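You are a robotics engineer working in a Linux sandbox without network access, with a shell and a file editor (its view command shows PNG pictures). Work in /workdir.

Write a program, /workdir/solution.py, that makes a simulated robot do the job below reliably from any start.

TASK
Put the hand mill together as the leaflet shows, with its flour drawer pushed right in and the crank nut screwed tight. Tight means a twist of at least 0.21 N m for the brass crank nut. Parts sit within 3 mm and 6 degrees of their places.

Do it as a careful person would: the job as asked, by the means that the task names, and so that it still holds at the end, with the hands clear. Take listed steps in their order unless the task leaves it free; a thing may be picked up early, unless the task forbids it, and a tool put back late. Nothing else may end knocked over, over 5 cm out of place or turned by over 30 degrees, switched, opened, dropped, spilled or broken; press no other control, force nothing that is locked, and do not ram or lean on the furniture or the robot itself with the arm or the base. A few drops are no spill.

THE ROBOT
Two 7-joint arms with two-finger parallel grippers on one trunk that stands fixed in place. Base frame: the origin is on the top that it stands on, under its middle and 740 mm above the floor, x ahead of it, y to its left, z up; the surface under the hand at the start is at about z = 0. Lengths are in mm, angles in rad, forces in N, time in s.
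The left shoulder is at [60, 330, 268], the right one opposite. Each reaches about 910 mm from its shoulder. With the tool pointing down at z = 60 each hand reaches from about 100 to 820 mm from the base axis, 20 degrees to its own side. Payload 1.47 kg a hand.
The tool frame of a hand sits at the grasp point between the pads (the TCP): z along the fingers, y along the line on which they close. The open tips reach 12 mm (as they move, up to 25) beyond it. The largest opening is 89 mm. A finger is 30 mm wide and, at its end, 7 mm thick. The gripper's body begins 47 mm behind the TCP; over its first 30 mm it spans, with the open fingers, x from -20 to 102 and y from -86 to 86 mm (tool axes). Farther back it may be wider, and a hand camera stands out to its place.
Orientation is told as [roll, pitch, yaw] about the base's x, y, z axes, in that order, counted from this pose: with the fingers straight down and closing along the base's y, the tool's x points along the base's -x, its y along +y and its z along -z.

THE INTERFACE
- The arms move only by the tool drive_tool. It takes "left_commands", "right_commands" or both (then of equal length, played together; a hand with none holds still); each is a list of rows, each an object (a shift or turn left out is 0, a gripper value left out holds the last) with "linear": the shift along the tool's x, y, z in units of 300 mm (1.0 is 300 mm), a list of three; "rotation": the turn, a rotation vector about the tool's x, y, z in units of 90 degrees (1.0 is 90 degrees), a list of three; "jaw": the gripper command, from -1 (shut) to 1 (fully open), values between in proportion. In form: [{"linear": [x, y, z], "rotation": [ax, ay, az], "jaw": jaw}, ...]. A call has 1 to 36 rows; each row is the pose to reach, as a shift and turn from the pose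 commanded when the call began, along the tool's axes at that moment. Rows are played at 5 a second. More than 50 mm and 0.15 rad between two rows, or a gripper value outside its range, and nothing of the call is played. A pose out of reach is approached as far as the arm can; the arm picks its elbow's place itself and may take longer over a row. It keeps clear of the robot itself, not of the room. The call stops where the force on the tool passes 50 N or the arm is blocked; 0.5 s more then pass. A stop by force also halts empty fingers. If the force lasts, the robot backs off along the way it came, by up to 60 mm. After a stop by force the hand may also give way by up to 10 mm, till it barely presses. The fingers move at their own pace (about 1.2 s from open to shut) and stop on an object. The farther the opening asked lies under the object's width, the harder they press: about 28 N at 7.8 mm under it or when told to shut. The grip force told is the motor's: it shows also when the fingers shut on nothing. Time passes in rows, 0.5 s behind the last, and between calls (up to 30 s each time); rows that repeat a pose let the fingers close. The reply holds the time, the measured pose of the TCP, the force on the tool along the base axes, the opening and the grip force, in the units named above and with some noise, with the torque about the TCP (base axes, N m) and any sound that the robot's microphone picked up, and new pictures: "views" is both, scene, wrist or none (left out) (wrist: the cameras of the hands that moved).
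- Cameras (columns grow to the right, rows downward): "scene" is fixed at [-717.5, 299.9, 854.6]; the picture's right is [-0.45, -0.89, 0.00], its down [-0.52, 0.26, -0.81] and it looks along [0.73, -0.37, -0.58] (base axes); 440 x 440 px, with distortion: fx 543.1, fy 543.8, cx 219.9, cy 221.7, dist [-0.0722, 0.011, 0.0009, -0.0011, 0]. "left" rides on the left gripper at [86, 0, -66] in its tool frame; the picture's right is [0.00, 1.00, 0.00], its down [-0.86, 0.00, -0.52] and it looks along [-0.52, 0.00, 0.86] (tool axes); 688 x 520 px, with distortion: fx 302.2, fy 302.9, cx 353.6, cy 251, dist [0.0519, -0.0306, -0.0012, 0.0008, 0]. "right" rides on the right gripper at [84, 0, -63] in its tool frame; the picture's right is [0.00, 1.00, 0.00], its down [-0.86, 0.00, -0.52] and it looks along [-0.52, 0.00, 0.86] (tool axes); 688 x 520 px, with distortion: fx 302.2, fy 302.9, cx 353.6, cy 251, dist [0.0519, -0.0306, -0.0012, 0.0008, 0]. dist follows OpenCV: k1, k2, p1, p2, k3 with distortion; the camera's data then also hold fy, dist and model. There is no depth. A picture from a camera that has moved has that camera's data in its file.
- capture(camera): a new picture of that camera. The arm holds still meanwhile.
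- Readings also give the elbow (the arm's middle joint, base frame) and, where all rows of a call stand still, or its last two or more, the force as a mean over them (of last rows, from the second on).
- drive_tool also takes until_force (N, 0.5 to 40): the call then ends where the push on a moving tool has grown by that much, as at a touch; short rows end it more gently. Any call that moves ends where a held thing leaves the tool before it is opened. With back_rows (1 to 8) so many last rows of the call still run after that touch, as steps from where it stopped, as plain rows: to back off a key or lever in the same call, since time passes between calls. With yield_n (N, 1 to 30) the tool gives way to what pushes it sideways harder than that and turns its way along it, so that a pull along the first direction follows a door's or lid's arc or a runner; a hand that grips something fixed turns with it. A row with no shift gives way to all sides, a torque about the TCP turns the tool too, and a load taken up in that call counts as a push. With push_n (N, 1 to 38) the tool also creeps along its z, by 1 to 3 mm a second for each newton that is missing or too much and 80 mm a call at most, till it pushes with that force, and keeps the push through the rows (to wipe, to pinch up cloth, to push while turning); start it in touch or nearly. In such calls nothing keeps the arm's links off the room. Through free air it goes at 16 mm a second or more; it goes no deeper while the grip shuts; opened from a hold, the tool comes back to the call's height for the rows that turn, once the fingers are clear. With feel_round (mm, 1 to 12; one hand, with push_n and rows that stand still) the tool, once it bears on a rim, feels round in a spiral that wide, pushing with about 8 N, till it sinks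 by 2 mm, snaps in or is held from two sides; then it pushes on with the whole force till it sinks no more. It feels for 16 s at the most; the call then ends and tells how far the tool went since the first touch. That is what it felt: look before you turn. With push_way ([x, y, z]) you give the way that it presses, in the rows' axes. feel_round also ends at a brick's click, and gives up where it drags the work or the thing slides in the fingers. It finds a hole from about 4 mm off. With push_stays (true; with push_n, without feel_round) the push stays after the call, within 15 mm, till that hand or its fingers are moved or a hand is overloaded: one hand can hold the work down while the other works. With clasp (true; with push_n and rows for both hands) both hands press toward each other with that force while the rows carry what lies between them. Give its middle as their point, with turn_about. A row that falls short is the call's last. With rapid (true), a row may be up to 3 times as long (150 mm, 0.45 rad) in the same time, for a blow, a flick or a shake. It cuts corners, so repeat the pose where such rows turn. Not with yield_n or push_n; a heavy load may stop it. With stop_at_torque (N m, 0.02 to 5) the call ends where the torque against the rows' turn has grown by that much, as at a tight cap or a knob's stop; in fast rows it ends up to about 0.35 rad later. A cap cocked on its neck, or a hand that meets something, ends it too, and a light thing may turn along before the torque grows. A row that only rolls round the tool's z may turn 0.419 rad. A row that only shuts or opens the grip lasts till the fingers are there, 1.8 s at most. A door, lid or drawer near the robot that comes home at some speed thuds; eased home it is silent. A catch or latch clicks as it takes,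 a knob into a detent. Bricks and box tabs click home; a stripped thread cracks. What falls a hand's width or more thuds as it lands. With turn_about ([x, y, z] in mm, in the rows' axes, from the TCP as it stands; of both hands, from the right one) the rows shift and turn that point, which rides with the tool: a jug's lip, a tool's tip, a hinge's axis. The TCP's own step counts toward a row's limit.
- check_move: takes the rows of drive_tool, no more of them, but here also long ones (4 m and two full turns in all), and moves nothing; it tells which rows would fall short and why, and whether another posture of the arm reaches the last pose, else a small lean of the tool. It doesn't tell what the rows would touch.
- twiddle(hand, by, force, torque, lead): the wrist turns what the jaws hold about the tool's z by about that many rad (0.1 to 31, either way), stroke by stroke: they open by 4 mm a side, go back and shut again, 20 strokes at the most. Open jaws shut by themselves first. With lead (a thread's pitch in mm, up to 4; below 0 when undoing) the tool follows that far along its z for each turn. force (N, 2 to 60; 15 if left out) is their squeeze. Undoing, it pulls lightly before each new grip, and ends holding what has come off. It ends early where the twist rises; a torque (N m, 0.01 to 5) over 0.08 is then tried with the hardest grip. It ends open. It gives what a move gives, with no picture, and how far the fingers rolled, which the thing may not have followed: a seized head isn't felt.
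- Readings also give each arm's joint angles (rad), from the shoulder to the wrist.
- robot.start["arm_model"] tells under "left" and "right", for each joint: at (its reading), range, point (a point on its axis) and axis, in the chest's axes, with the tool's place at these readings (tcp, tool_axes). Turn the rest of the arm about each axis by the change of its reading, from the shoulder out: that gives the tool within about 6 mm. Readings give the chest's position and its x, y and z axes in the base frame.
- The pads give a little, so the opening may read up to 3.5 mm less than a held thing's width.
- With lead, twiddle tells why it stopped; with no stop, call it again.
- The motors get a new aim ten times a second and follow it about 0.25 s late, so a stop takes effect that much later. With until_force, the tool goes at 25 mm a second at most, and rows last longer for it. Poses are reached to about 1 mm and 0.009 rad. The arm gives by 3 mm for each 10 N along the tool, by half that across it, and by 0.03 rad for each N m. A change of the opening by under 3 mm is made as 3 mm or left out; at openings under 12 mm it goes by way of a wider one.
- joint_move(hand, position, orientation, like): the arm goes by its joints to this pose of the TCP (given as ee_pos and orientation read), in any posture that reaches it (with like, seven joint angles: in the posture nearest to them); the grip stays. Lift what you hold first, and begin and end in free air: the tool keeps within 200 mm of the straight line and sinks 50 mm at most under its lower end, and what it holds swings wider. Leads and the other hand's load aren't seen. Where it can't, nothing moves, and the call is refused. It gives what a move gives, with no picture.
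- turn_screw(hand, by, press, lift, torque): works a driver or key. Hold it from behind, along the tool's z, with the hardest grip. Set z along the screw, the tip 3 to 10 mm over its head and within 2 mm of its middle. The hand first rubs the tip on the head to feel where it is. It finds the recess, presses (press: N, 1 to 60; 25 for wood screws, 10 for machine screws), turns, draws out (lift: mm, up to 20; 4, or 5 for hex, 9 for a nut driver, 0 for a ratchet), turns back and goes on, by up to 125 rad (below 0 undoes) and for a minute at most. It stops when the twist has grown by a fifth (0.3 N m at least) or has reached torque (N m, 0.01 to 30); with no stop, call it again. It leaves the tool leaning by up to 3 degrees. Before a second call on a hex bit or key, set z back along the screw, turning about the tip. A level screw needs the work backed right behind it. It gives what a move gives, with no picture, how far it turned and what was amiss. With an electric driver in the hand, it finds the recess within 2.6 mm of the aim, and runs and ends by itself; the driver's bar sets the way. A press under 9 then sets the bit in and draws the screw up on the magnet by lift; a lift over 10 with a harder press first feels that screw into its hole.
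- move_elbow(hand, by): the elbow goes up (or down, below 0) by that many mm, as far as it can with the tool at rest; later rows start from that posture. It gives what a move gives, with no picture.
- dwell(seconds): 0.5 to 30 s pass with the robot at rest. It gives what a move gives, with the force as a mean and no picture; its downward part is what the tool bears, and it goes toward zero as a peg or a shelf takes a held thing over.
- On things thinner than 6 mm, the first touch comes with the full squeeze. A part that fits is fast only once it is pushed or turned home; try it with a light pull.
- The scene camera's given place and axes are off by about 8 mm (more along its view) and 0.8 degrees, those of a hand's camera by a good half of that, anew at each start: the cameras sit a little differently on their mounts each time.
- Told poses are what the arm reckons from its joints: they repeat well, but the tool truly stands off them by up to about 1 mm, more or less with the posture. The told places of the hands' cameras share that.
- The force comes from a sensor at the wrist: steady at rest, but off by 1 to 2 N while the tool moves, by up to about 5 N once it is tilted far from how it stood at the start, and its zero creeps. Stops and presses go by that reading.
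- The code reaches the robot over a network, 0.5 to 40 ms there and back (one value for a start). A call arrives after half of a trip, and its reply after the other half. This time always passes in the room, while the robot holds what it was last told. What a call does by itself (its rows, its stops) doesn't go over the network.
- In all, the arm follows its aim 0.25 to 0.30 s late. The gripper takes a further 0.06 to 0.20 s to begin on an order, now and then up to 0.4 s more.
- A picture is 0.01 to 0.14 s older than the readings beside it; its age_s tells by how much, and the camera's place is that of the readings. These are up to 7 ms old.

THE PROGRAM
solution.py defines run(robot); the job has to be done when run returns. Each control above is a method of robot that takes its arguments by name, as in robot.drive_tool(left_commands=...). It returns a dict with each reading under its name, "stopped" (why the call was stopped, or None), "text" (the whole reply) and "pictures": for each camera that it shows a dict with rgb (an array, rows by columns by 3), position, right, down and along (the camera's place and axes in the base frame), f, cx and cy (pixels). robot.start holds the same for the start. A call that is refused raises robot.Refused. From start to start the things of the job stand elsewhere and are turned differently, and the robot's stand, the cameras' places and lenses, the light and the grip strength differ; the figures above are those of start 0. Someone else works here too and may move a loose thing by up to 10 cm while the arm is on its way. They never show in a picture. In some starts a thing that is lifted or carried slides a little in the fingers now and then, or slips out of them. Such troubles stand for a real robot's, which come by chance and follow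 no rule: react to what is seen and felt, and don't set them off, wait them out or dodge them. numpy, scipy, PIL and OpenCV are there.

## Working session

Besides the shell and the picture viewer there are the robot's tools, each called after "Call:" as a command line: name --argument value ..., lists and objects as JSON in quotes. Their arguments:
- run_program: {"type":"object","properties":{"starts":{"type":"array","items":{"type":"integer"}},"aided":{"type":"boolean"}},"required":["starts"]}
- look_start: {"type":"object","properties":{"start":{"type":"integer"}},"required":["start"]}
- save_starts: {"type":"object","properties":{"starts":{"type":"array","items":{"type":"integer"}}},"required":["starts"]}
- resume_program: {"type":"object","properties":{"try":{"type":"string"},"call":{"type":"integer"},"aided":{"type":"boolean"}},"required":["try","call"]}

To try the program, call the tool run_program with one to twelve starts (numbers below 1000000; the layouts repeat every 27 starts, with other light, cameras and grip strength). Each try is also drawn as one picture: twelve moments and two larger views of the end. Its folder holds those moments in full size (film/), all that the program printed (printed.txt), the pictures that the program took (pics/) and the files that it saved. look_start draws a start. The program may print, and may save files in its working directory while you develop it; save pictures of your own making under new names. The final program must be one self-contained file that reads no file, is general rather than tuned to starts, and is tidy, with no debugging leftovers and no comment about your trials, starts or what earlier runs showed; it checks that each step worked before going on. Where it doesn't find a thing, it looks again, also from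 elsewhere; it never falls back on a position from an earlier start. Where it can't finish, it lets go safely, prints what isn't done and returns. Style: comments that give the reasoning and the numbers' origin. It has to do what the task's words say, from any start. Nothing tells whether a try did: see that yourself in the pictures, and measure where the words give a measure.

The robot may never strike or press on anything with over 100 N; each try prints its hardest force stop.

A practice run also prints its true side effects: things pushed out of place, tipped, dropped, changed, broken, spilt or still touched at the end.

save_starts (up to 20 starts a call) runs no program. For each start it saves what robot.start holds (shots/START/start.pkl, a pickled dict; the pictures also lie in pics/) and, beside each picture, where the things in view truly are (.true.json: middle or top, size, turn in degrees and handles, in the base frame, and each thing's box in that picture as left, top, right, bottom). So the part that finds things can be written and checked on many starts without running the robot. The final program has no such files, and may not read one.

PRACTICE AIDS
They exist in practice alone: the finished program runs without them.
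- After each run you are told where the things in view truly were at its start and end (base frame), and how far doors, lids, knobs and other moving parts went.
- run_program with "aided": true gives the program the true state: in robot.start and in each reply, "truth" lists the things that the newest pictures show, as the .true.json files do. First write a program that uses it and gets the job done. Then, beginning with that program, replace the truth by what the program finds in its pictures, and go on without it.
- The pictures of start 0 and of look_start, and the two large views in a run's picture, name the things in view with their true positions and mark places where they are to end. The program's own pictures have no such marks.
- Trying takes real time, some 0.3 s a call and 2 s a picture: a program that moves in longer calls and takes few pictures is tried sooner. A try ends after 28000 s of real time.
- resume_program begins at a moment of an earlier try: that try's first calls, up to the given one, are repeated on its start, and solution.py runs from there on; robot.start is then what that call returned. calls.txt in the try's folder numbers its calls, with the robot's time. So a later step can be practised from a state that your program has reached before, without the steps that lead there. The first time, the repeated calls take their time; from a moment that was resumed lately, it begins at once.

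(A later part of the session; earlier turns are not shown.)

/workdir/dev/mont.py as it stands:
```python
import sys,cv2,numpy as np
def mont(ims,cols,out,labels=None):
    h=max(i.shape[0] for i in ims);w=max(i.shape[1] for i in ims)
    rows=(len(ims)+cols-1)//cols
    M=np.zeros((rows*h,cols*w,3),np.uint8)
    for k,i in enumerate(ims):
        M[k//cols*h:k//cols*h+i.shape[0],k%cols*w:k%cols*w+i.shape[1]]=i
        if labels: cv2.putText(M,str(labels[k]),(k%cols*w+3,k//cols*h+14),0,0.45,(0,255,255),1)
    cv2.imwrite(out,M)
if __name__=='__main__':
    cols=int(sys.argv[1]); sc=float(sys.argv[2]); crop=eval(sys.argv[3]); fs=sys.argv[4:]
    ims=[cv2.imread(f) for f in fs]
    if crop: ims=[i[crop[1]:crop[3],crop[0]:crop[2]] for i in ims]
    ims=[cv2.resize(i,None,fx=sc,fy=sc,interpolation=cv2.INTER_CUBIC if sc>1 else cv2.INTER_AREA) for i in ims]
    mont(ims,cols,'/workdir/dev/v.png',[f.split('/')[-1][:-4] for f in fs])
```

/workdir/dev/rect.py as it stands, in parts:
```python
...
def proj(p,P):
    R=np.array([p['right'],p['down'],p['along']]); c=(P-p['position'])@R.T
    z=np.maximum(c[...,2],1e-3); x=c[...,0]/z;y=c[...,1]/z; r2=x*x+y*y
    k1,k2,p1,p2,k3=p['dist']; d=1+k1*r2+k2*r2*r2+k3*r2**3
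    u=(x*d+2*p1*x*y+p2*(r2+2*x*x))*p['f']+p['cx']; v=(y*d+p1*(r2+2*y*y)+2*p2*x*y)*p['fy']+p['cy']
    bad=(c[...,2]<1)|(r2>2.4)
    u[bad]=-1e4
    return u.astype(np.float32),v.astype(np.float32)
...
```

View /workdir/dev/v.png

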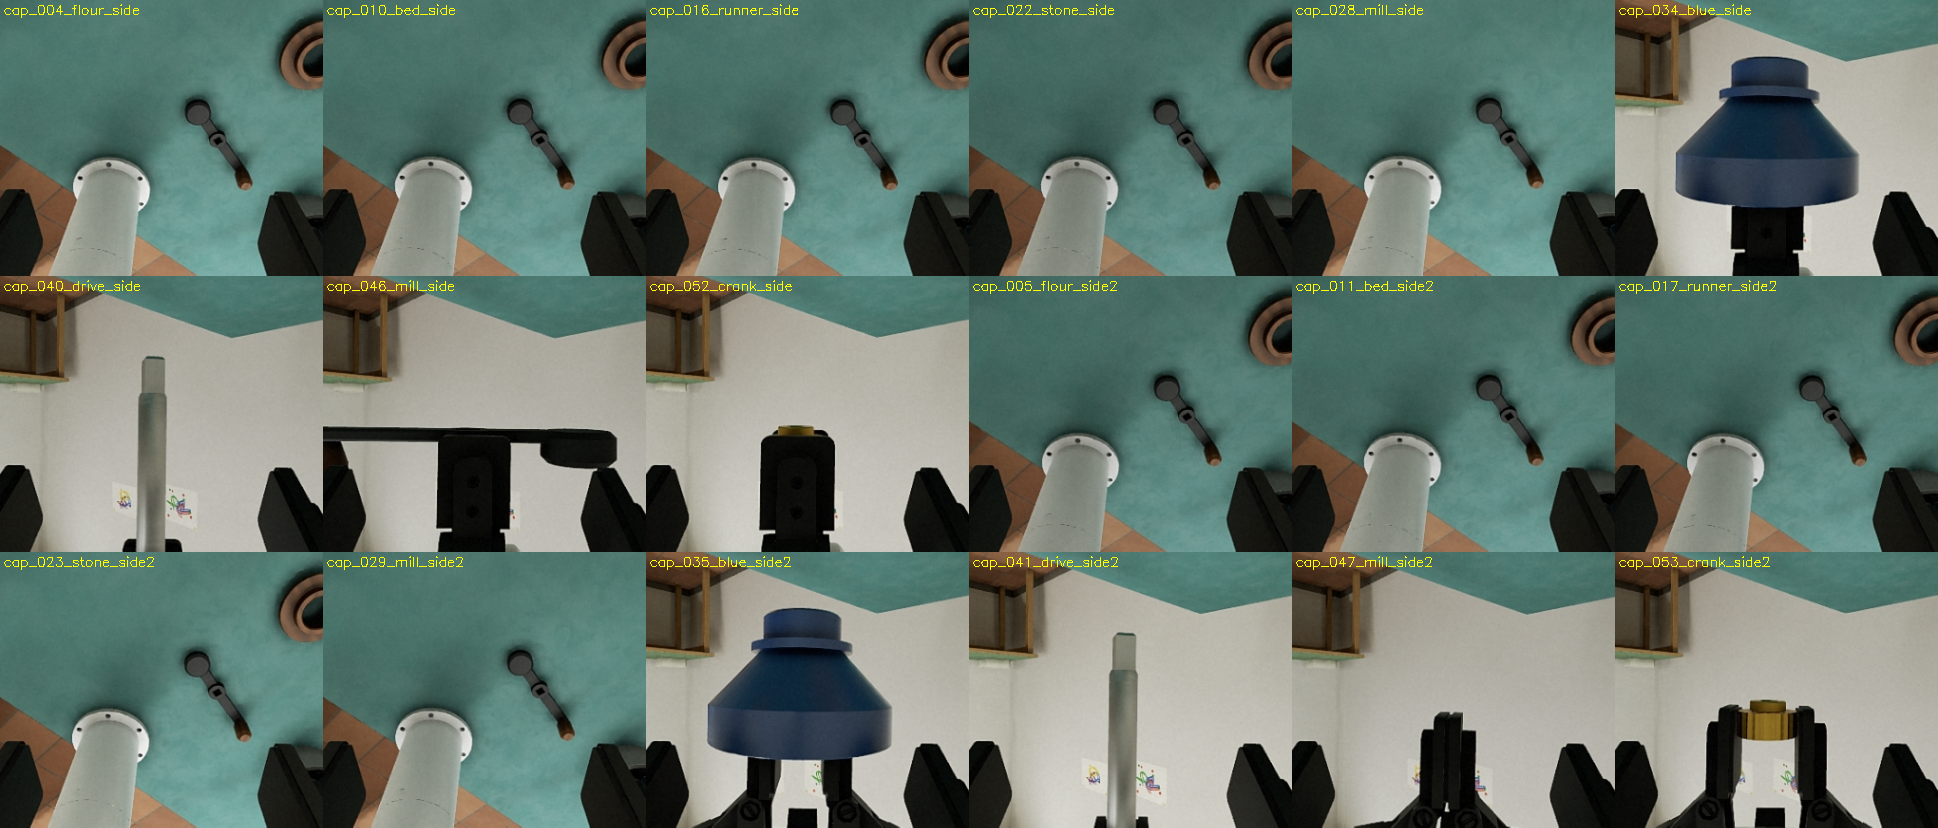

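```bash
cd /workdir; cat > dev/src/00_head.py <<'E'
"""Puts the hand mill together as its leaflet shows.

Lengths are in mm, angles in rad, forces in N; a pose is a 4 x 4 matrix in the base frame.
"""
import heapq

import cv2
import numpy as np
from scipy.spatial import ConvexHull
from scipy.spatial.distance import cdist
from scipy.spatial.transform import Rotation


class Trouble(Exception):
    """A step did not work out; the text says what was seen or felt."""


# ---------------------------------------------------------------------------------------------
# Poses and solids
# ---------------------------------------------------------------------------------------------

def axis_turn(angle, i, j):
    """Rotation matrices that turn axis i toward axis j."""
    angle = np.asarray(angle, float)
    turn = np.zeros(angle.shape + (3, 3))
    turn[..., 3 - i - j, 3 - i - j] = 1
    turn[..., i, i] = turn[..., j, j] = np.cos(angle)
    turn[..., j, i] = np.sin(angle)
    turn[..., i, j] = -np.sin(angle)
    return turn


def rot_z(angle):
    return axis_turn(angle, 0, 1)


def rot_y(angle):
    return axis_turn(angle, 2, 0)


def wrap(angle, period=2 * np.pi):
    return (angle + period / 2) % period - period / 2


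def pose_of(place=(0, 0, 0), turn=np.eye(3)):
    pose = np.eye(4)
    pose[:3, :3], pose[:3, 3] = turn, place
    return pose


def upright(x=0.0, y=0.0, z=0.0, yaw=0.0):
    return pose_of((x, y, z), rot_z(yaw))


def raised(pose, by):
    return upright(z=by) @ pose


def inverse(pose):
    return pose_of(-pose[:3, :3].T @ pose[:3, 3], pose[:3, :3].T)


def carried(pose, points):
    return points @ pose[:3, :3].T + pose[:3, 3]


def small_move(six):
    """The pose made of a shift and a rotation vector."""
    return pose_of(six[:3], Rotation.from_rotvec(six[3:]).as_matrix())


def six_of(pose):
    return np.r_[pose[:3, 3], Rotation.from_matrix(pose[:3, :3]).as_rotvec()]


def yaw_of(pose):
    return np.arctan2(pose[1, 0] - pose[0, 1], pose[0, 0] + pose[1, 1])


def tilt_of(pose):
    return np.arccos(min(1.0, abs(pose[2, 2])))


def apart(a, b):
    return np.linalg.norm(a[:3, 3] - b[:3, 3])


# The tool's axes at orientation [0, 0, 0]: fingers down, closing along y.
DOWN = pose_of(turn=np.diag([-1.0, 1.0, -1.0]))


def block(x0, x1, y0, y1, z0, z1):
    """A solid is its pose and (half length, half width, half height, radius of its corners)."""
    return (upright((x0 + x1) / 2, (y0 + y1) / 2, (z0 + z1) / 2),
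            np.array([(x1 - x0) / 2, (y1 - y0) / 2, (z1 - z0) / 2, 0.0]))


def drum(radius, z0, z1, x=0.0, y=0.0):
    return upright(x, y, (z0 + z1) / 2), np.array([0.0, 0.0, (z1 - z0) / 2, radius])


def placed(pose, solids):
    return [(pose @ own, size) for own, size in solids]


class Solids:
    """Solids stacked in arrays, for testing many points or rays at once."""

    def __init__(self, solids):
        poses = np.array([pose for pose, _ in solids])
        self.size = np.array([size for _, size in solids], np.float32)
        self.axes = poses[:, :3, :3].transpose(1, 2, 0).reshape(3, -1).astype(np.float32)
        self.offset = np.einsum("mi,mij->jm", poses[:, :3, 3], poses[:, :3, :3]).astype(np.float32)

    def local(self, points):
        """x, y and z of each point in each solid's own axes."""
        flat = points.reshape(-1, 3).astype(np.float32) @ self.axes
        return np.moveaxis(flat.reshape(points.shape[:-1] + self.offset.shape) - self.offset, -2, 0)

    def outside_outline(self, x, y):
        u, v = np.abs(x) - self.size[:, 0], np.abs(y) - self.size[:, 1]
        return self.box_distance(u, v) - self.size[:, 3]

    @staticmethod
    def box_distance(u, v):
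        a, b = np.maximum(u, 0), np.maximum(v, 0)
        return np.sqrt(a * a + b * b) + np.minimum(np.maximum(u, v), 0)

    def distance(self, points):
        x, y, z = self.local(points)
        return self.box_distance(self.outside_outline(x, y), np.abs(z) - self.size[:, 2])

    def hide(self, points, eye):
        """Which points lie behind a solid. The first 3 mm of a ray are left out, so that a
        solid does not hide its own edges; the rest has to miss each outline by 0.3 mm."""
        way = eye - points
        way /= np.linalg.norm(way, axis=1, keepdims=True)
        start = self.local(points + 3 * way)
        step = self.local(eye)[:, None] - start
        with np.errstate(divide="ignore", invalid="ignore"):
            ends = (np.array([-1, 1])[:, None, None] * self.size[:, 2] - start[2]) / step[2]
            nearest = -(start[:2] * step[:2]).sum(0) / (step[:2] ** 2).sum(0)
        first, last = np.maximum(ends.min(0), 0), np.minimum(ends.max(0), 1)
        # Only the stretch of the ray near the solid needs testing.
        span = (self.size[:, :2].sum(1) + 1) / np.maximum(np.hypot(step[0], step[1]), 1)
        along = np.clip(nearest + np.linspace(-1, 1, 21)[:, None, None] * span, first, last)
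        gap = self.outside_outline(start[0] + along * step[0], start[1] + along * step[1]).min(0)
        return ((first < last) & (gap < 0.3)).any(1)
E
cat > dev/src/10_kin.py <<'E'


# ---------------------------------------------------------------------------------------------
# The arms' build
# ---------------------------------------------------------------------------------------------
# From robot.start["arm_model"] with all joints turned to zero: the arm then points straight up,
# its joints turn about z, y, z, y, z, y, z, and the left arm is the right one's mirror image.
# Joint angles in this file count the right arm's way for both.
UPPER_ARM = np.array([52.5, 0.0, 293.0])
FOREARM = np.array([-77.5, 0.0, 342.5])
WRIST_TO_TCP = np.array([-76.0, 0.0, 246.8])
FLANGE_TO_TOOL = np.diag([-1.0, -1.0, 1.0])
STRETCHED = np.arctan2(52.5, 293.0) + np.arctan2(77.5, 342.5)  # the elbow's angle at full reach


def beads(link, start, end, radius, count):
    """A row of spheres (link, x, y, z, radius) in a link's axes."""
    return [(link, *centre, radius) for centre in np.linspace(start, end, count)]


# The links as spheres, fitted to their outlines in pictures. The housings of elbow and wrist
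# are covered on both sides.
LINKS = np.array(
    beads(0, (0, 0, -235), (0, 0, -85), 52, 5) + beads(0, (0, -10, -45), (0, -15, 0), 53, 2)
    + beads(1, (0, 72, 0), (0, 72, 135), 52, 4) + beads(1, (0, 10, 140), (0, 0, 190), 50, 2)
    + beads(2, (-52, 0, -60), (-45, -55, -45), 50, 2) + beads(2, (0, -60, 0), (0, 0, 0), 50, 2)
    + beads(3, (0, 60, 0), (-77, 60, 100), 48, 3) + beads(3, (-77, 10, 120), (-77, 0, 175), 46, 2)
    + beads(4, (0, 0, -125), (0, 0, -70), 43, 2) + beads(4, (0, -35, -10), (0, 35, -10), 45, 2)
    + beads(5, (-35, 0, 0), (-76, 0, -5), 47, 2) + beads(5, (-76, 0, 40), (-76, 0, 80), 43, 2))

# The mast between the arms, triangulated from pictures: foot, bracket, leaning pole and head.
MAST = [drum(46, 0, 60), block(-105, 48, -36, 36, 60, 122), block(-200, -80, -65, 65, 770, 890),
        (pose_of((-88, 0, 430), rot_y(-0.253)), drum(26, -345, 345)[1])]


def finger_reach(opening):
    """How far the tips stand beyond the TCP: they swing on 55 mm links, 12 when open, 25 at most."""
    return np.sqrt(55.0 ** 2 - (opening / 2 - 8.9) ** 2) - 30.0


def hand_spheres(opening):
    """Fingers, knuckles, body, plug, cable box and camera as (x, y, z, radius) in tool axes."""
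    tip, pad = finger_reach(opening), opening / 2
    half = [(x, pad + 3.5, tip - 4, 4) for x in (-11, -4, 4, 11)]
    half += [(x, pad + 6.5, tip - back, 7) for x in (-9, 0, 9) for back in (14, 27, 40)]
    half += [(0, pad + 16, tip - 56, 15), (0, pad + 28, tip - 72, 14), (0, pad / 2 + 36, -85, 14)]
    half += [(0, 12, -70, 23), (0, 34, -70, 23), (0, 24, -100, 30), (0, 18, -135, 35),
             (0, 42, -165, 14)]
    middle = [(86, 0, -65, 19), (63, 0, -83, 9), (47, 0, -96, 9), (-36, 0, -84, 20),
              (-36, 0, -104, 20)]
    return np.array(half + [(x, -y, z, r) for x, y, z, r in half] + middle, float)


class Build:
    """One arm's kinematics."""

    def __init__(self, name, start):
        model = start["arm_model"][name]
        self.name = name
        self.shoulder = np.add(start["chest position"], model["point"][0])
        self.mirror = np.sign(model["axis"][0][2])
        self.signs = np.array([self.mirror, 1] * 3 + [self.mirror])
        self.low, self.high = np.sort(np.array(model["range"]) * self.signs[:, None], axis=1).T

    def frames(self, q):
        """Origins and axes of the seven links, the last one being the tool's."""
        axes, turn = [], np.eye(3)
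        for joint in range(7):
            turn = turn @ (rot_y if joint % 2 else rot_z)(q[..., joint])
            axes.append(turn)
        axes[6] = axes[6] @ FLANGE_TO_TOOL
        shoulder = self.shoulder + 0 * q[..., :3]
        elbow = shoulder + axes[2] @ UPPER_ARM
        wrist = elbow + axes[3] @ FOREARM
        tcp = wrist + axes[5] @ WRIST_TO_TCP
        return (np.stack([shoulder, shoulder, elbow, elbow, wrist, wrist, tcp], -2),
                np.stack(axes, -3))

    def tool_at(self, q):
        origins, axes = self.frames(q)
        return pose_of(origins[6], axes[6])

    def spheres(self, q, hand):
        """Centres and radii of the links' spheres, followed by those of the hand."""
        origins, axes = self.frames(q)
        link = np.r_[LINKS[:, 0].astype(int), np.full(len(hand), 6)]
        own = np.r_[LINKS[:, 1:4] * [1, self.mirror, 1], hand[:, :3]]
        centres = origins[..., link, :] + np.einsum("...nij,nj->...ni", axes[..., link, :, :], own)
        return centres, np.r_[LINKS[:, 4], hand[:, 3]]

    def postures(self, tool):
        """All postures that reach a pose, for a fine row of angles of the last joint.

        That angle fixes the wrist; its distance from the shoulder fixes the elbow's angle; the
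        forearm has to stand square to the sixth axis (two ways); the shoulder follows (two ways).
        """
        q7 = np.linspace(self.low[6], self.high[6], 161)
        link6 = tool[:3, :3] @ FLANGE_TO_TOOL @ rot_z(-q7)
        x6, z6 = link6[..., 0], link6[..., 2]
        span = tool[:3, 3] - link6 @ WRIST_TO_TCP - self.shoulder
        upper, fore = np.linalg.norm(UPPER_ARM), np.linalg.norm(FOREARM)
        bend = ((span ** 2).sum(1) - upper ** 2 - fore ** 2) / (2 * upper * fore)
        q4 = STRETCHED + np.arccos(np.clip(bend, -1, 1))
        span4 = rot_y(-q4) @ UPPER_ARM + FOREARM
        a, b = (span * z6).sum(1), -(span * x6).sum(1)
        lean = span4[:, 2] / np.hypot(a, b)
        found = []
        for side in (1, -1):
            q6 = wrap(np.arctan2(b, a) + side * np.arccos(np.clip(lean, -1, 1)))
            cos6, sin6 = np.cos(q6)[:, None], np.sin(q6)[:, None]
            z4, x5 = z6 * cos6 - x6 * sin6, z6 * sin6 + x6 * cos6
            x4 = (span - span4[:, 2:] * z4) / span4[:, :1]
            y4 = np.cross(z4, x4)
            q5 = np.arctan2((x5 * y4).sum(1), (x5 * x4).sum(1))
            link3 = np.stack([x4, y4, z4], -1) @ rot_y(-q4)
            for flip in (1, -1):
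                q = np.stack([np.arctan2(flip * link3[:, 1, 2], flip * link3[:, 0, 2]),
                              flip * np.arccos(np.clip(link3[:, 2, 2], -1, 1)),
                              np.arctan2(flip * link3[:, 2, 1], -flip * link3[:, 2, 0]),
                              q4, q5, q6, q7], -1)
                found.append(q[(np.abs(bend) < 1) & (np.abs(lean) < 1)])
        q = np.concatenate(found)
        return q[(self.room_to_limits(q).min(1) > 0.08) & (q[:, 3] > STRETCHED + 0.12)]

    def room_to_limits(self, q):
        return np.minimum(q - self.low, self.high - q)

    def strain(self, q):
        """How awkward postures are: joints near their ends, the elbow swung out of the upright
        plane, the wrist bent backward, or the arm near a posture where it loses a direction."""
        ends = (np.maximum(0.45 - self.room_to_limits(q), 0) ** 2).sum(-1)
        swung = 0.25 * q[..., 2] ** 2 + 0.15 * np.minimum(np.abs(q[..., 4]), 2) ** 2
        singular = (np.maximum(0.4 - np.abs(q[..., 5]), 0) ** 2
                    + np.maximum(STRETCHED + 0.5 - q[..., 3], 0) ** 2)
        return 20 * ends + swung + 15 * singular + 2.0 * (q[..., 5] < 0) + 0.02 * q[..., 6] ** 2
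E
cat > dev/sph2.py <<'E'
import sys,pickle; sys.path.insert(0,'dev')
exec(open('dev/src/00_head.py').read()+open('dev/src/10_kin.py').read())
from rect import proj; from mont import mont
st=pickle.load(open('shots/14/start.pkl','rb')); B={h:Build(h,st) for h in('left','right')}
def draw(im,p,C,r,col):
    for c,rr in zip(C,r):
        w=c-p['position'];D=np.linalg.norm(w);w=w/D
        if D<rr*1.1: continue
        a=np.cross(w,[0,0,1.]);a/=np.linalg.norm(a);b=np.cross(w,a);t=np.linspace(0,6.283,30)[:,None]
        u,v=proj(p,c+rr*D/np.sqrt(D*D-rr*rr)*(a*np.cos(t)+b*np.sin(t)))
        if u.min()>-2000: cv2.polylines(im,[np.stack([u,v],1).astype(np.int32)],False,col,1)
ims=[]
for k,c,crop in((3,'left',(200,100,520,420)),(4,'left',(200,100,520,420)),(6,'left',(200,100,520,420)),(8,'left',(0,0,320,320)),(9,'left',(230,40,550,360)),(10,'left',(200,130,520,450)),(7,'right',(190,200,510,520)),(11,'scene',(0,40,320,360))):
    d=pickle.load(open(f'runs/007_start14/cap_{k:03d}_arm.pkl','rb'));p=d['pictures'][c]; im=p['rgb'][:,:,::-1].copy()
    C,r=B['right'].spheres(np.array(d['right_joint angles']),hand_spheres(d['right_grip_width'])); draw(im,p,C,r,(0,0,255))
    for T,s in MAST:
        t=np.linspace(0,2*np.pi,41); o=np.stack([np.sign(np.cos(t))*s[0]+s[3]*np.cos(t),np.sign(np.sin(t))*s[1]+s[3]*np.sin(t),0*t],1)
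        for z in np.linspace(-s[2],s[2],2 if s[2]<100 else 20):
            u,v=proj(p,carried(T,o+[0,0,z]))
            if u.min()>-2000: cv2.polylines(im,[np.stack([u,v],1).astype(np.int32)],False,(0,255,255),1)
    ims.append(cv2.resize(im[crop[1]:crop[3],crop[0]:crop[2]],None,fx=1.4,fy=1.4))
mont(ims,4,'dev/v.png')
T=B['left'].tool_at(np.array([.3,.4,.5,1.5,.3,1.,.5])); import time; t=time.time(); q=B['left'].postures(T); print(time.time()-t,len(q),max(np.abs(B['left'].tool_at(a)-T).max() for a in q))
E
python3 dev/sph2.py
```

```text
0.0006482601165771484 103 1.4210854715202004e-12
```

View /workdir/dev/v.png

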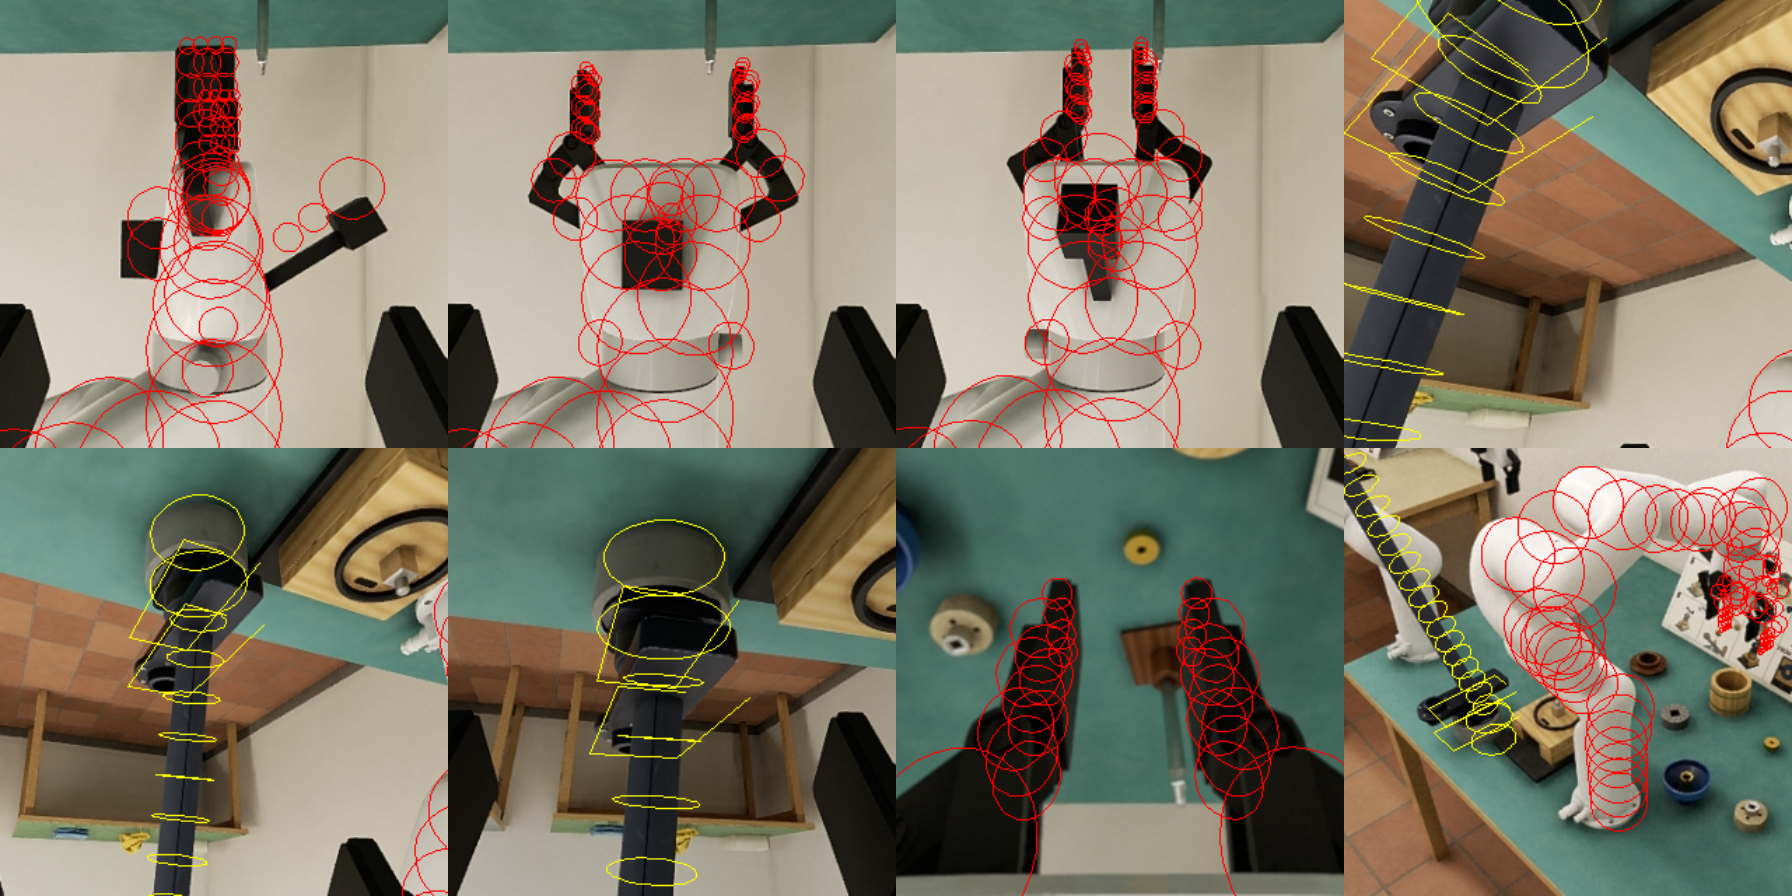

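```bash
cd /workdir; python3 - <<'E'
s=open('dev/src/10_kin.py').read()
s=s.replace("MAST = [drum(46, 0, 60), block(-105, 48, -36, 36, 60, 122),","MAST = [drum(52, 0, 60), block(-105, 68, -32, 32, 60, 122),")
s=s.replace("(0, pad + 16, tip - 56, 15), (0, pad + 28, tip - 72, 14), (0, pad / 2 + 36, -85, 14)]","(0, pad + 14, tip - 58, 15), (0, pad + 30, tip - 77, 15), (0, pad / 2 + 40, -80, 14)]")
s=s.replace("""    middle = [(86, 0, -65, 19), (63, 0, -83, 9), (47, 0, -96, 9), (-36, 0, -84, 20),
              (-36, 0, -104, 20)]""","""    middle = [(87, 0, -71, 21), (92, 0, -88, 21), (68, 0, -103, 11), (48, 0, -119, 11),
              (-38, 0, -98, 22), (-38, 0, -114, 22)]""")
open('dev/src/10_kin.py','w').write(s)
s=open('dev/src/00_head.py').read()
s=s.replace("import heapq\n\n","").replace("from scipy.spatial import ConvexHull","from scipy.sparse.csgraph import dijkstra\nfrom scipy.spatial import ConvexHull")
open('dev/src/00_head.py','w').write(s)
E
cat > dev/src/40_move.py <<'E'


# ---------------------------------------------------------------------------------------------
# Keeping clear, and moving
# ---------------------------------------------------------------------------------------------
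OPEN = 88.8  # the largest opening
TRAVEL_SLACK = 15.0  # kept on top of all margins while an arm goes by its joints
SWEEP = np.array([450, 450, 300, 350, 150, 200, 60.0])  # roughly, mm of arm moved per rad


def outline_points(solids):
    """Points round the foot and the top of solids: enough to tell whether they would touch."""
    points = []
    for pose, (a, b, half_height, radius) in solids:
        if radius:
            angles = np.linspace(0, 2 * np.pi, 10 if radius > 15 else 4, endpoint=False)
            rim = radius * np.c_[np.cos(angles), np.sin(angles)]
        else:
            rim = [(x, y) for x in np.linspace(-a, a, 2 + int(a / 12))
                   for y in np.linspace(-b, b, 2 + int(b / 12)) if abs(x) == a or abs(y) == b]
        points += [carried(pose, np.array([(x, y, z) for x, y in rim]))
                   for z in (-half_height, half_height)]
    return np.concatenate(points)


class Clearance:
    """Tells the slack of one arm: its least distance from anything, less the margin for it.

    The margins follow the models' accuracy: fingers and things are known to a millimetre or two,
    the links' spheres to about 10 mm, the wall to about 15 mm.
    """

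    def __init__(self, arm, opening, load=(), skip=(), load_skip=None):
        """load: solids that the hand holds, in tool axes. skip: things left out. load_skip: things
        that the load is meant to meet; given this, it may meet the table, too."""
        self.arm = arm
        room = arm.room
        hand = hand_spheres(opening)
        points = outline_points(load) if load else np.zeros((0, 3))
        self.hand = np.r_[hand, np.c_[points, np.zeros(len(points))]]
        self.radius = np.r_[LINKS[:, 4], self.hand[:, 3]]
        self.grown = self.radius + np.select([self.radius > 40, self.radius > 10], [10, 3], 0.5)
        is_load = self.radius == 0
        self.on_table = np.where(is_load & (load_skip is not None), -np.inf, self.grown)
        solids, margins, names = list(MAST), [6.0] * len(MAST), ["mast"] * len(MAST)
        for name, thing in room.things.items():
            if name not in skip and thing.pose is not None and not thing.held:
                solids += placed(thing.pose, thing.solids)
                margins += [thing.margin] * len(thing.solids)
                names += [name] * len(thing.solids)
        self.solids = Solids(solids)
        self.allowance = (self.grown[:, None] + margins).astype(np.float32)
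        self.allowance[np.ix_(is_load, np.isin(names, list(load_skip or ())))] = -np.inf
        other = room.other(arm)
        self.other, self.other_radius = other.spheres(other.q, hand_spheres(other.opening))
        self.walls = room.walls
        link = np.r_[LINKS[:, 0], np.full(len(self.hand), 6)]
        self.moving = np.arange(len(link)) >= 5  # the first five spheres are the fixed pedestal
        big = (self.radius > 10) | is_load | (np.arange(len(link)) % 4 == 0)
        self.own_pairs = [(np.flatnonzero(big & (link >= 4)), np.flatnonzero(link <= 1)),
                          (np.flatnonzero(big & (link == 6)), np.flatnonzero(np.isin(link, (2, 3))))]

    def surroundings(self, centres, which):
        """The slack of the chosen spheres toward all but the arm itself."""
        slack = (self.solids.distance(centres) - self.allowance[which]).min(-1)
        slack = np.minimum(slack, centres[..., 2] - self.on_table[which])
        if len(self.walls):
            to_wall = -(centres[..., :2] @ self.walls[:, :2].T + self.walls[:, 2]).max(-1)
            slack = np.minimum(slack, to_wall - self.grown[which] - 15)
        to_other = (cdist(centres.reshape(-1, 3), self.other) - self.other_radius).min(1)
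        return np.minimum(slack, to_other.reshape(slack.shape) - self.grown[which] - 8).min(-1)

    def of_hand(self, tools):
        centres = np.array([carried(tool, self.hand[:, :3]) for tool in tools])
        return self.surroundings(centres, slice(len(LINKS), None))

    def of_postures(self, q):
        centres, _ = self.arm.spheres(q, self.hand)
        slack = self.surroundings(centres[:, self.moving], self.moving)
        for far, near in self.own_pairs:
            gaps = np.linalg.norm(centres[:, far, None] - centres[:, None, near], axis=-1)
            gaps -= self.radius[far, None] + self.radius[near] + 6
            slack = np.minimum(slack, gaps.min((1, 2)))
        return slack

    def best_posture(self, tools):
        """(cost, posture) to begin with for going straight through the poses, or None.

        In straight moves the arm changes its joints as little as it can, so each posture is
        followed by the nearest one at the next pose.
        """
        steps = [tools[0]]
        for goal in tools[1:]:
            steps += between(steps[-1], goal, 35, 0.3)
        if self.of_hand(steps).min() < 0:
            return None
        trail = []
        for tool in steps:
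            options = self.arm.postures(tool)
            if not len(options):
                return None
            trail.append(options[cdist(trail[-1], options).argmin(1)] if trail else options)
        trail = np.stack(trail, 1)
        trail = trail[np.abs(np.diff(trail, axis=1)).max((1, 2), initial=0) < 0.45]
        cost = self.arm.strain(trail).max(1, initial=0)
        order = np.argsort(cost)
        for first in range(0, len(order), 24):
            batch = order[first:first + 24:2]
            slack = self.of_postures(trail[batch].reshape(-1, 7)).reshape(len(batch), -1).min(1)
            if slack.max() >= 0:
                total = np.where(slack >= 0, cost[batch] + 4 / (slack + 2).clip(2, 20), np.inf)
                return total.min(), trail[batch[total.argmin()], 0]
        return None

    def path(self, start, goal):
        """Postures between which the arm can go by its joints, or None.

        Shortest path over a set of way points; a leg is tested only once a path wants it.
        """
        ends = np.array([start, goal])
        end_slack = self.of_postures(ends)

        def spare(q):
            # The slack asked for tapers toward the ends, which may lie close to things.
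            near = cdist(q * SWEEP, ends * SWEEP)
            asked = np.minimum((end_slack - 0.5 + 0.05 * near).min(1), TRAVEL_SLACK)
            return self.of_postures(q) - asked

        def leg_cost(a, b):
            q = np.linspace(a, b, 3 + int(np.abs((b - a) * SWEEP).sum() / 25))
            if spare(q[2::5]).min() < 0 or spare(q).min() < 0:
                return np.inf
            # A load is best carried upright.
            tilt = np.arccos(-self.arm.frames(q)[1][:, 6, 2, 2].clip(-1, 1)).max()
            return 2500 * max(0.0, tilt - 0.25) if (self.radius == 0).any() else 0.0

        if leg_cost(start, goal) == 0:
            return [start, goal]
        nodes = self.arm.way_points(start, goal)
        nodes = np.r_[ends, nodes[spare(nodes) > 0]]
        length = cdist(nodes * SWEEP, nodes * SWEEP)
        cost, tested = length + length ** 2 / 3000 + 60, set()
        for _ in range(500):
            total, before = dijkstra(cost, indices=0, return_predecessors=True)
            if not np.isfinite(total[1]):
                break
            route = [1]
            while route[0]:
                route.insert(0, before[route[0]])
            legs = [leg for leg in zip(route, route[1:]) if leg not in tested]
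            if not legs:
                return list(nodes[route])
            for a, b in legs:
                tested |= {(a, b), (b, a)}
                cost[a, b] = cost[b, a] = cost[a, b] + leg_cost(nodes[a], nodes[b])
        return None


def between(start, goal, step, turn):
    """Evenly spaced poses on the straight way from start to goal, without start."""
    six = six_of(inverse(start) @ goal)
    count = int(max(np.linalg.norm(six[:3]) / step, np.linalg.norm(six[3:]) / turn)) + 1
    return [start @ small_move(six * k / count) for k in range(1, count + 1)]


class Arm(Build):
    """One arm with its hand: readings and moves."""

    def __init__(self, name, robot, room):
        super().__init__(name, robot.start)
        self.robot, self.room = robot, room
        self.random = np.random.default_rng(1)
        self.load = None  # the thing in the hand
        self.read(robot.start)
        self.aim = self.tool  # the commanded pose, from which rows count

    def read(self, reply):
        turn = Rotation.from_euler("xyz", reply[self.name + "_orientation"]).as_matrix()
        self.tool = pose_of(reply[self.name + "_ee_pos"], turn) @ DOWN
        self.q = np.array(reply[self.name + "_joint angles"]) * self.signs
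        self.opening = reply[self.name + "_grip_width"]
        self.force = np.array(reply[self.name + "_contact_force"])
        self.moment = np.array(reply[self.name + "_moment"])

    def call(self, control, aim, **arguments):
        """Runs a control that is meant to leave the commanded pose at aim."""
        reply = getattr(self.robot, control)(**arguments)
        for arm in self.room.arms:
            arm.read(reply)
        # Readings scatter by 0.5 mm about the commanded pose, so the aim is the better guess of
        # it, unless the call ended elsewhere.
        off = six_of(inverse(aim) @ self.tool)
        went_there = np.linalg.norm(off[:3]) < 2.5 and np.linalg.norm(off[3:]) < 0.02
        self.aim = aim if went_there and not reply["stopped"] else self.tool
        if reply["stopped"] and "held thing left" in reply["stopped"]:
            raise Slipped("the part slipped out of the fingers")
        return reply

    def play(self, poses, opening=None, **options):
        rows = []
        for pose in poses:
            six = six_of(inverse(self.aim) @ pose)
            rows.append({"linear": (six[:3] / 300).tolist(),
                         "rotation": (six[3:] / (np.pi / 2)).tolist()})
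            if opening is not None:
                rows[-1]["jaw"] = float(np.clip(2 * opening / OPEN - 1, -1, 1))
        return self.call("drive_tool", poses[-1], **{self.name + "_commands": rows}, **options)

    def straight(self, goal, step=25, **options):
        """Goes straight to a pose at step mm a row. Tells whether it got there unstopped."""
        poses = between(self.aim, goal, step, 0.12)
        for first in range(0, len(poses), 36):
            if self.play(poses[first:first + 36], **options)["stopped"]:
                return False
        return True

    def go(self, goal, step=25):
        """A straight move through free air."""
        if not self.straight(goal, step) or apart(self.tool, goal) > 4:
            raise Trouble(f"the {self.name} hand was held up on its way")

    def grip(self, opening):
        self.play([self.aim], opening)

    def clearance(self):
        """For the arm as it is now."""
        load = placed(self.load.in_hand, self.load.solids) if self.load else ()
        return Clearance(self, self.opening, load)

    def way_points(self, start, goal):
        """Postures to travel by: above both ends, and scattered over the arm's reach."""
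        found = []
        for end in (start, goal):
            for height in (30, 70, 120, 180, 250):
                options = self.postures(raised(self.tool_at(end), height))
                found += list(options[np.argsort(cdist([end], options)[0])[:1]])
        while len(found) < 170:
            place = self.random.uniform([-150, -650, -100], [650, 650, 170]) + self.shoulder
            options = self.postures(upright(*place, self.random.uniform(0, 7)) @ DOWN)
            if len(options):
                # Mostly easy postures, but some like those at the ends, should these be odd.
                like = (start, goal, None, None)[len(found) % 4]
                cost = (self.strain(options * [1, 1, 1, 1, 1, 1, 0]) if like is None
                        else cdist([like[:6]], options[:, :6])[0])
                q = options[cost.argmin()]
                share = np.linalg.norm((q - [start, goal])[:, :6] * SWEEP[:6], axis=1) + 1
                q[6] = (start[6] * share[1] + goal[6] * share[0]) / share.sum()
                q[6] = np.clip(q[6] + self.random.normal(0, 0.4), -2.8, 2.8)
                found.append(q)
        return np.array(found)

    def travel(self, goal):
        """Goes to a posture by the joints, round all that is known to be in the way."""
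        for _ in range(4):
            route = self.clearance().path(self.q, goal)
            if route and all(self.leg(a, b) for a, b in zip(route, route[1:])):
                return
        raise Trouble(f"the {self.name} arm found no free way")

    def leg(self, start, goal):
        """joint_move takes another posture where the tool would stray 200 mm from the straight
        line or sink by 50 mm, so a leg is halved till it keeps well within that."""
        q = np.linspace(start, goal, 9)
        places = self.frames(q)[0][:, 6]
        stray = np.linalg.norm(places - np.linspace(places[0], places[-1], 9), axis=1).max()
        sink = places[[0, -1], 2].min() - places[:, 2].min()
        if stray > 80 or sink > 20 or np.abs(goal - start)[:6].max() > 1.2:
            return self.leg(start, q[4]) and self.leg(q[4], goal)
        tool = self.tool_at(goal)
        angles = Rotation.from_matrix((tool @ DOWN)[:3, :3]).as_euler("xyz")
        try:
            reply = self.call("joint_move", tool, hand=self.name, position=tool[:3, 3].tolist(),
                              orientation=angles.tolist(), like=(goal * self.signs).tolist())
        except self.robot.Refused:
            return False
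        if reply["stopped"]:
            raise Trouble(f"the {self.name} arm met something on its way")
        return np.abs(self.q - goal).max() < 0.3
E
python3 - <<'E'
s=open('/workdir/dev/src/00_head.py').read()
s=s.replace('''what was seen or felt."""
''','''what was seen or felt."""


class Slipped(Trouble):
    """The part is no longer in the hand."""
''')
open('/workdir/dev/src/00_head.py','w').write(s)
E
```

```text
(no output)
```

```bash
cd /workdir; cat > dev/src/30_view.py <<'E'


# ---------------------------------------------------------------------------------------------
# Pictures
# ---------------------------------------------------------------------------------------------

class View:
    """One picture, with its camera and with the robot's own parts that stand in it."""

    def __init__(self, picture, mount, robot_spheres):
        """mount: the camera's error (shift, rotation vector), shared by all its pictures."""
        self.rgb = np.asarray(picture["rgb"], np.float32)
        axes = np.array([picture["right"], picture["down"], picture["along"]]).T
        self.told = pose_of(picture["position"], Rotation.from_matrix(axes).as_matrix())
        self.mount = mount
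        self.focal = np.array([picture["f"], picture.get("fy", picture["f"])])
        self.middle = np.array([picture["cx"], picture["cy"]])
        self.distortion = picture.get("dist", np.zeros(5))
        self.robot_spheres = robot_spheres
        self.draw_robot()
        red, green, blue = cv2.split(cv2.GaussianBlur(self.rgb, (0, 0), 1.0))
        # The table is the only large thing in the room that is blue-green.
        self.table = ((green > 1.15 * red + 3) & (blue > red + 2) & (green > 0.9 * blue)
                      & (green > 25))

    @property
    def pose(self):
        return self.told @ small_move(self.mount)

    def pixels_of(self, local):
        """Pixels of points in the camera's axes; far off the picture for those out of sight."""
        depth = np.maximum(local[..., 2], 1e-3)
        x, y = local[..., 0] / depth, local[..., 1] / depth
        r2 = x * x + y * y
        k1, k2, p1, p2, k3 = self.distortion
        gain = 1 + r2 * (k1 + r2 * (k2 + r2 * k3))
        bent = np.stack([x * gain + 2 * p1 * x * y + p2 * (r2 + 2 * x * x),
                         y * gain + p1 * (r2 + 2 * y * y) + 2 * p2 * x * y], -1)
        # Beyond the picture's corners (r2 = 2.1) the lens's polynomial folds back.
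        return np.where(r2[..., None] < 2.3, bent * self.focal + self.middle, -1000.0)

    def project(self, points):
        return self.pixels_of(carried(inverse(self.pose), points))

    @staticmethod
    def sample(image, pixels, outside=0):
        grid = pixels.reshape(len(pixels), -1, 2).astype(np.float32)
        values = cv2.remap(image, grid, None, cv2.INTER_LINEAR, borderValue=outside)
        return values.reshape(pixels.shape[:-1] + image.shape[2:])

    def draw_robot(self):
        """For each pixel, how far the robot's own parts let the camera see."""
        self.sight = np.full(self.rgb.shape[:2], 1e4, np.float32)
        centres, radii = self.robot_spheres
        local = carried(inverse(self.pose), centres)
        distance = np.linalg.norm(local, axis=1)
        angles = np.linspace(0, 2 * np.pi, 14, endpoint=False)[:, None]
        for k in np.argsort(-distance):
            radius = radii[k] + 2.5
            if local[k, 2] > 10 and distance[k] > radius + 25:
                u = np.cross(local[k], [0.01, 1, 0])
                v = np.cross(local[k], u)
                rim = np.cos(angles) * u / np.linalg.norm(u) + np.sin(angles) * v / np.linalg.norm(v)
                rim = local[k] + rim * radius / np.sqrt(1 - (radius / distance[k]) ** 2)
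                pixels = rim[:, :2] / np.maximum(rim[:, 2:], 5) * self.focal + self.middle
                cv2.fillConvexPoly(self.sight, cv2.convexHull(pixels.round().astype(np.int32)),
                                   float(distance[k] - radius))
        cv2.rectangle(self.sight, (0, 0), (self.rgb.shape[1] - 1, self.rgb.shape[0] - 1), 0, 7)

    def shows(self, points, pixels):
        """Which points lie in the picture and not behind the robot."""
        nearest = self.sample(self.sight, np.round(pixels))
        return nearest > np.linalg.norm(points - self.pose[:3, 3], axis=-1)


def grid_points(xs, ys, z):
    return np.stack(np.broadcast_arrays(xs[:, None], ys, float(z)), -1)


def find_walls(views, known_free):
    """Lines (nx, ny, d) ahead of the robot beyond which a wall may stand.

    The wall stands behind the table, so no wall lies in the convex hull of all the table that
    was seen and of the places where the arms were.
    """
    xs, ys = np.arange(-300, 1300, 6.0), np.arange(-1200, 1200, 6.0)
    points = grid_points(xs, ys, 0)
    table = np.zeros(points.shape[:2], np.uint8)
    for view in views:
        # At a flat angle a small error of the camera moves a point far.
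        eye = view.pose[:3, 3]
        steep = np.linalg.norm(points - eye, axis=-1) < 2.2 * eye[2]
        table |= steep & (view.sample(np.float32(view.table), view.project(points)) > 0.9)
    table = cv2.morphologyEx(table, cv2.MORPH_OPEN, np.ones((7, 7), np.uint8))
    # Gaps that things and arms leave are bridged; stray green in the room is left out.
    _, patches = cv2.connectedComponents(cv2.dilate(table, np.ones((13, 13), np.uint8)))
    main = np.bincount(patches[table > 0], minlength=1).argmax()
    lines = ConvexHull(np.r_[points[(table > 0) & (patches == main), :2], known_free]).equations
    return lines[lines[:, 0] > 0.3]
E
cat > dev/common.py <<'E'
import sys,glob,pickle,json,time,os; sys.path.insert(0,'/workdir/dev')
exec(''.join(open(f).read() for f in sorted(glob.glob('/workdir/dev/src/*.py'))))
from mont import mont
np.set_printoptions(suppress=True,linewidth=200,precision=2)
class FakeRobot:
    def __init__(s,start): s.start=start
def truth_of(s):
    T={}
    for c in ('scene','left','right'):
        for t in json.load(open(f'/workdir/shots/{s%27}/pics/000_{c}.true.json'))['things']: T[t['name']]=t
    return T
E
cat > dev/t_wall.py <<'E'
exec(open('/workdir/dev/common.py').read())
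for s in range(27):
    st=pickle.load(open(f'shots/{s}/start.pkl','rb')); A=[Arm(h,FakeRobot(st),None) for h in('left','right')]
    sp=[a.spheres(a.q,hand_spheres(a.opening)) for a in A]; C=np.concatenate([c for c,r in sp]); r=np.concatenate([r for c,r in sp])
    V=[View(p,np.zeros(6),(C,r)) for p in st['pictures'].values()]
    free=np.concatenate([C[:,:2]+r[:,None]*[np.cos(a),np.sin(a)] for a in np.arange(8)*np.pi/4])
    W=find_walls(V,free); T=truth_of(s); L=T.get('mill leaflet')
    if not L: continue
    a=np.radians(L['yaw']+90); n=np.array([np.cos(a),np.sin(a)]); t=np.array([-n[1],n[0]]); c=np.array(L['centre'][:2])
    def reach(p):
        k=W[:,:2]@n; m=k>1e-3; return (-(W[m,:2]@p+W[m,2])/k[m]).min()
    print(s,L['yaw'],'reach behind leaflet centre at -400,0,400:',[round(reach(c+u*t)) for u in(-400,0,400)],'shoulder L/R',[round(-(W[:,:2]@a.shoulder[:2]+W[:,2]).max()) for a in A],len(W))
E
python3 dev/t_wall.py
```

```text
0 -44.0 reach behind leaflet centre at -400,0,400: [120, 125, 130] shoulder L/R [304, 671] 6
1 -133.0 reach behind leaflet centre at -400,0,400: [97, 114, 130] shoulder L/R [644, 300] 7
2 -47.0 reach behind leaflet centre at -400,0,400: [1, 105, 106] shoulder L/R [306, 751] 8
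3 -38.0 reach behind leaflet centre at -400,0,400: [85, 136, 187] shoulder L/R [310, 754] 9
4 -48.0 reach behind leaflet centre at -400,0,400: [147, 124, 101] shoulder L/R [305, 755] 7
5 -44.0 reach behind leaflet centre at -400,0,400: [111, 122, 115] shoulder L/R [218, 768] 7
6 -45.0 reach behind leaflet centre at -400,0,400: [148, 148, 144] shoulder L/R [300, 763] 8
7 -49.0 reach behind leaflet centre at -400,0,400: [180, 150, 120] shoulder L/R [323, 679] 7
9 -46.0 reach behind leaflet centre at -400,0,400: [115, 113, 110] shoulder L/R [300, 768] 9
10 -51.0 reach behind leaflet centre at -400,0,400: [180, 136, 93] shoulder L/R [309, 754] 7
11 -45.0 reach behind leaflet centre at -400,0,400: [145, 136, 123] shoulder L/R [249, 733] 7
12 -41.0 reach behind leaflet centre at -400,0,400: [117, 148, 176] shoulder L/R [301, 662] 7
13 -46.0 reach behind leaflet centre at -400,0,400: [215, 236, 229] shoulder L/R [288, 699] 7
14 -89.0 reach behind leaflet centre at -400,0,400: [113, 124, 135] shoulder L/R [695, 689] 4
15 -45.0 reach behind leaflet centre at -400,0,400: [162, 149, 124] shoulder L/R [304, 776] 7
16 -92.0 reach behind leaflet centre at -400,0,400: [140, 127, 110] shoulder L/R [716, 718] 3
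17 -46.0 reach behind leaflet centre at -400,0,400: [115, 113, 104] shoulder L/R [283, 768] 7
18 -91.0 reach behind leaflet centre at -400,0,400: [124, 117, 110] shoulder L/R [720, 720] 2
19 -44.0 reach behind leaflet centre at -400,0,400: [138, 145, 152] shoulder L/R [298, 768] 8
20 -50.0 reach behind leaflet centre at -400,0,400: [174, 135, 96] shoulder L/R [307, 765] 8
21 -47.0 reach behind leaflet centre at -400,0,400: [205, 196, 184] shoulder L/R [353, 765] 6
22 -87.0 reach behind leaflet centre at -400,0,400: [115, 131, 144] shoulder L/R [718, 731] 2
23 -90.0 reach behind leaflet centre at -400,0,400: [129, 127, 124] shoulder L/R [502, 744] 4
24 -45.0 reach behind leaflet centre at -400,0,400: [127, 119, 112] shoulder L/R [302, 765] 7
25 -51.0 reach behind leaflet centre at -400,0,400: [181, 141, 101] shoulder L/R [263, 729] 7
26 -43.0 reach behind leaflet centre at -400,0,400: [101, 117, 132] shoulder L/R [282, 776] 7
```

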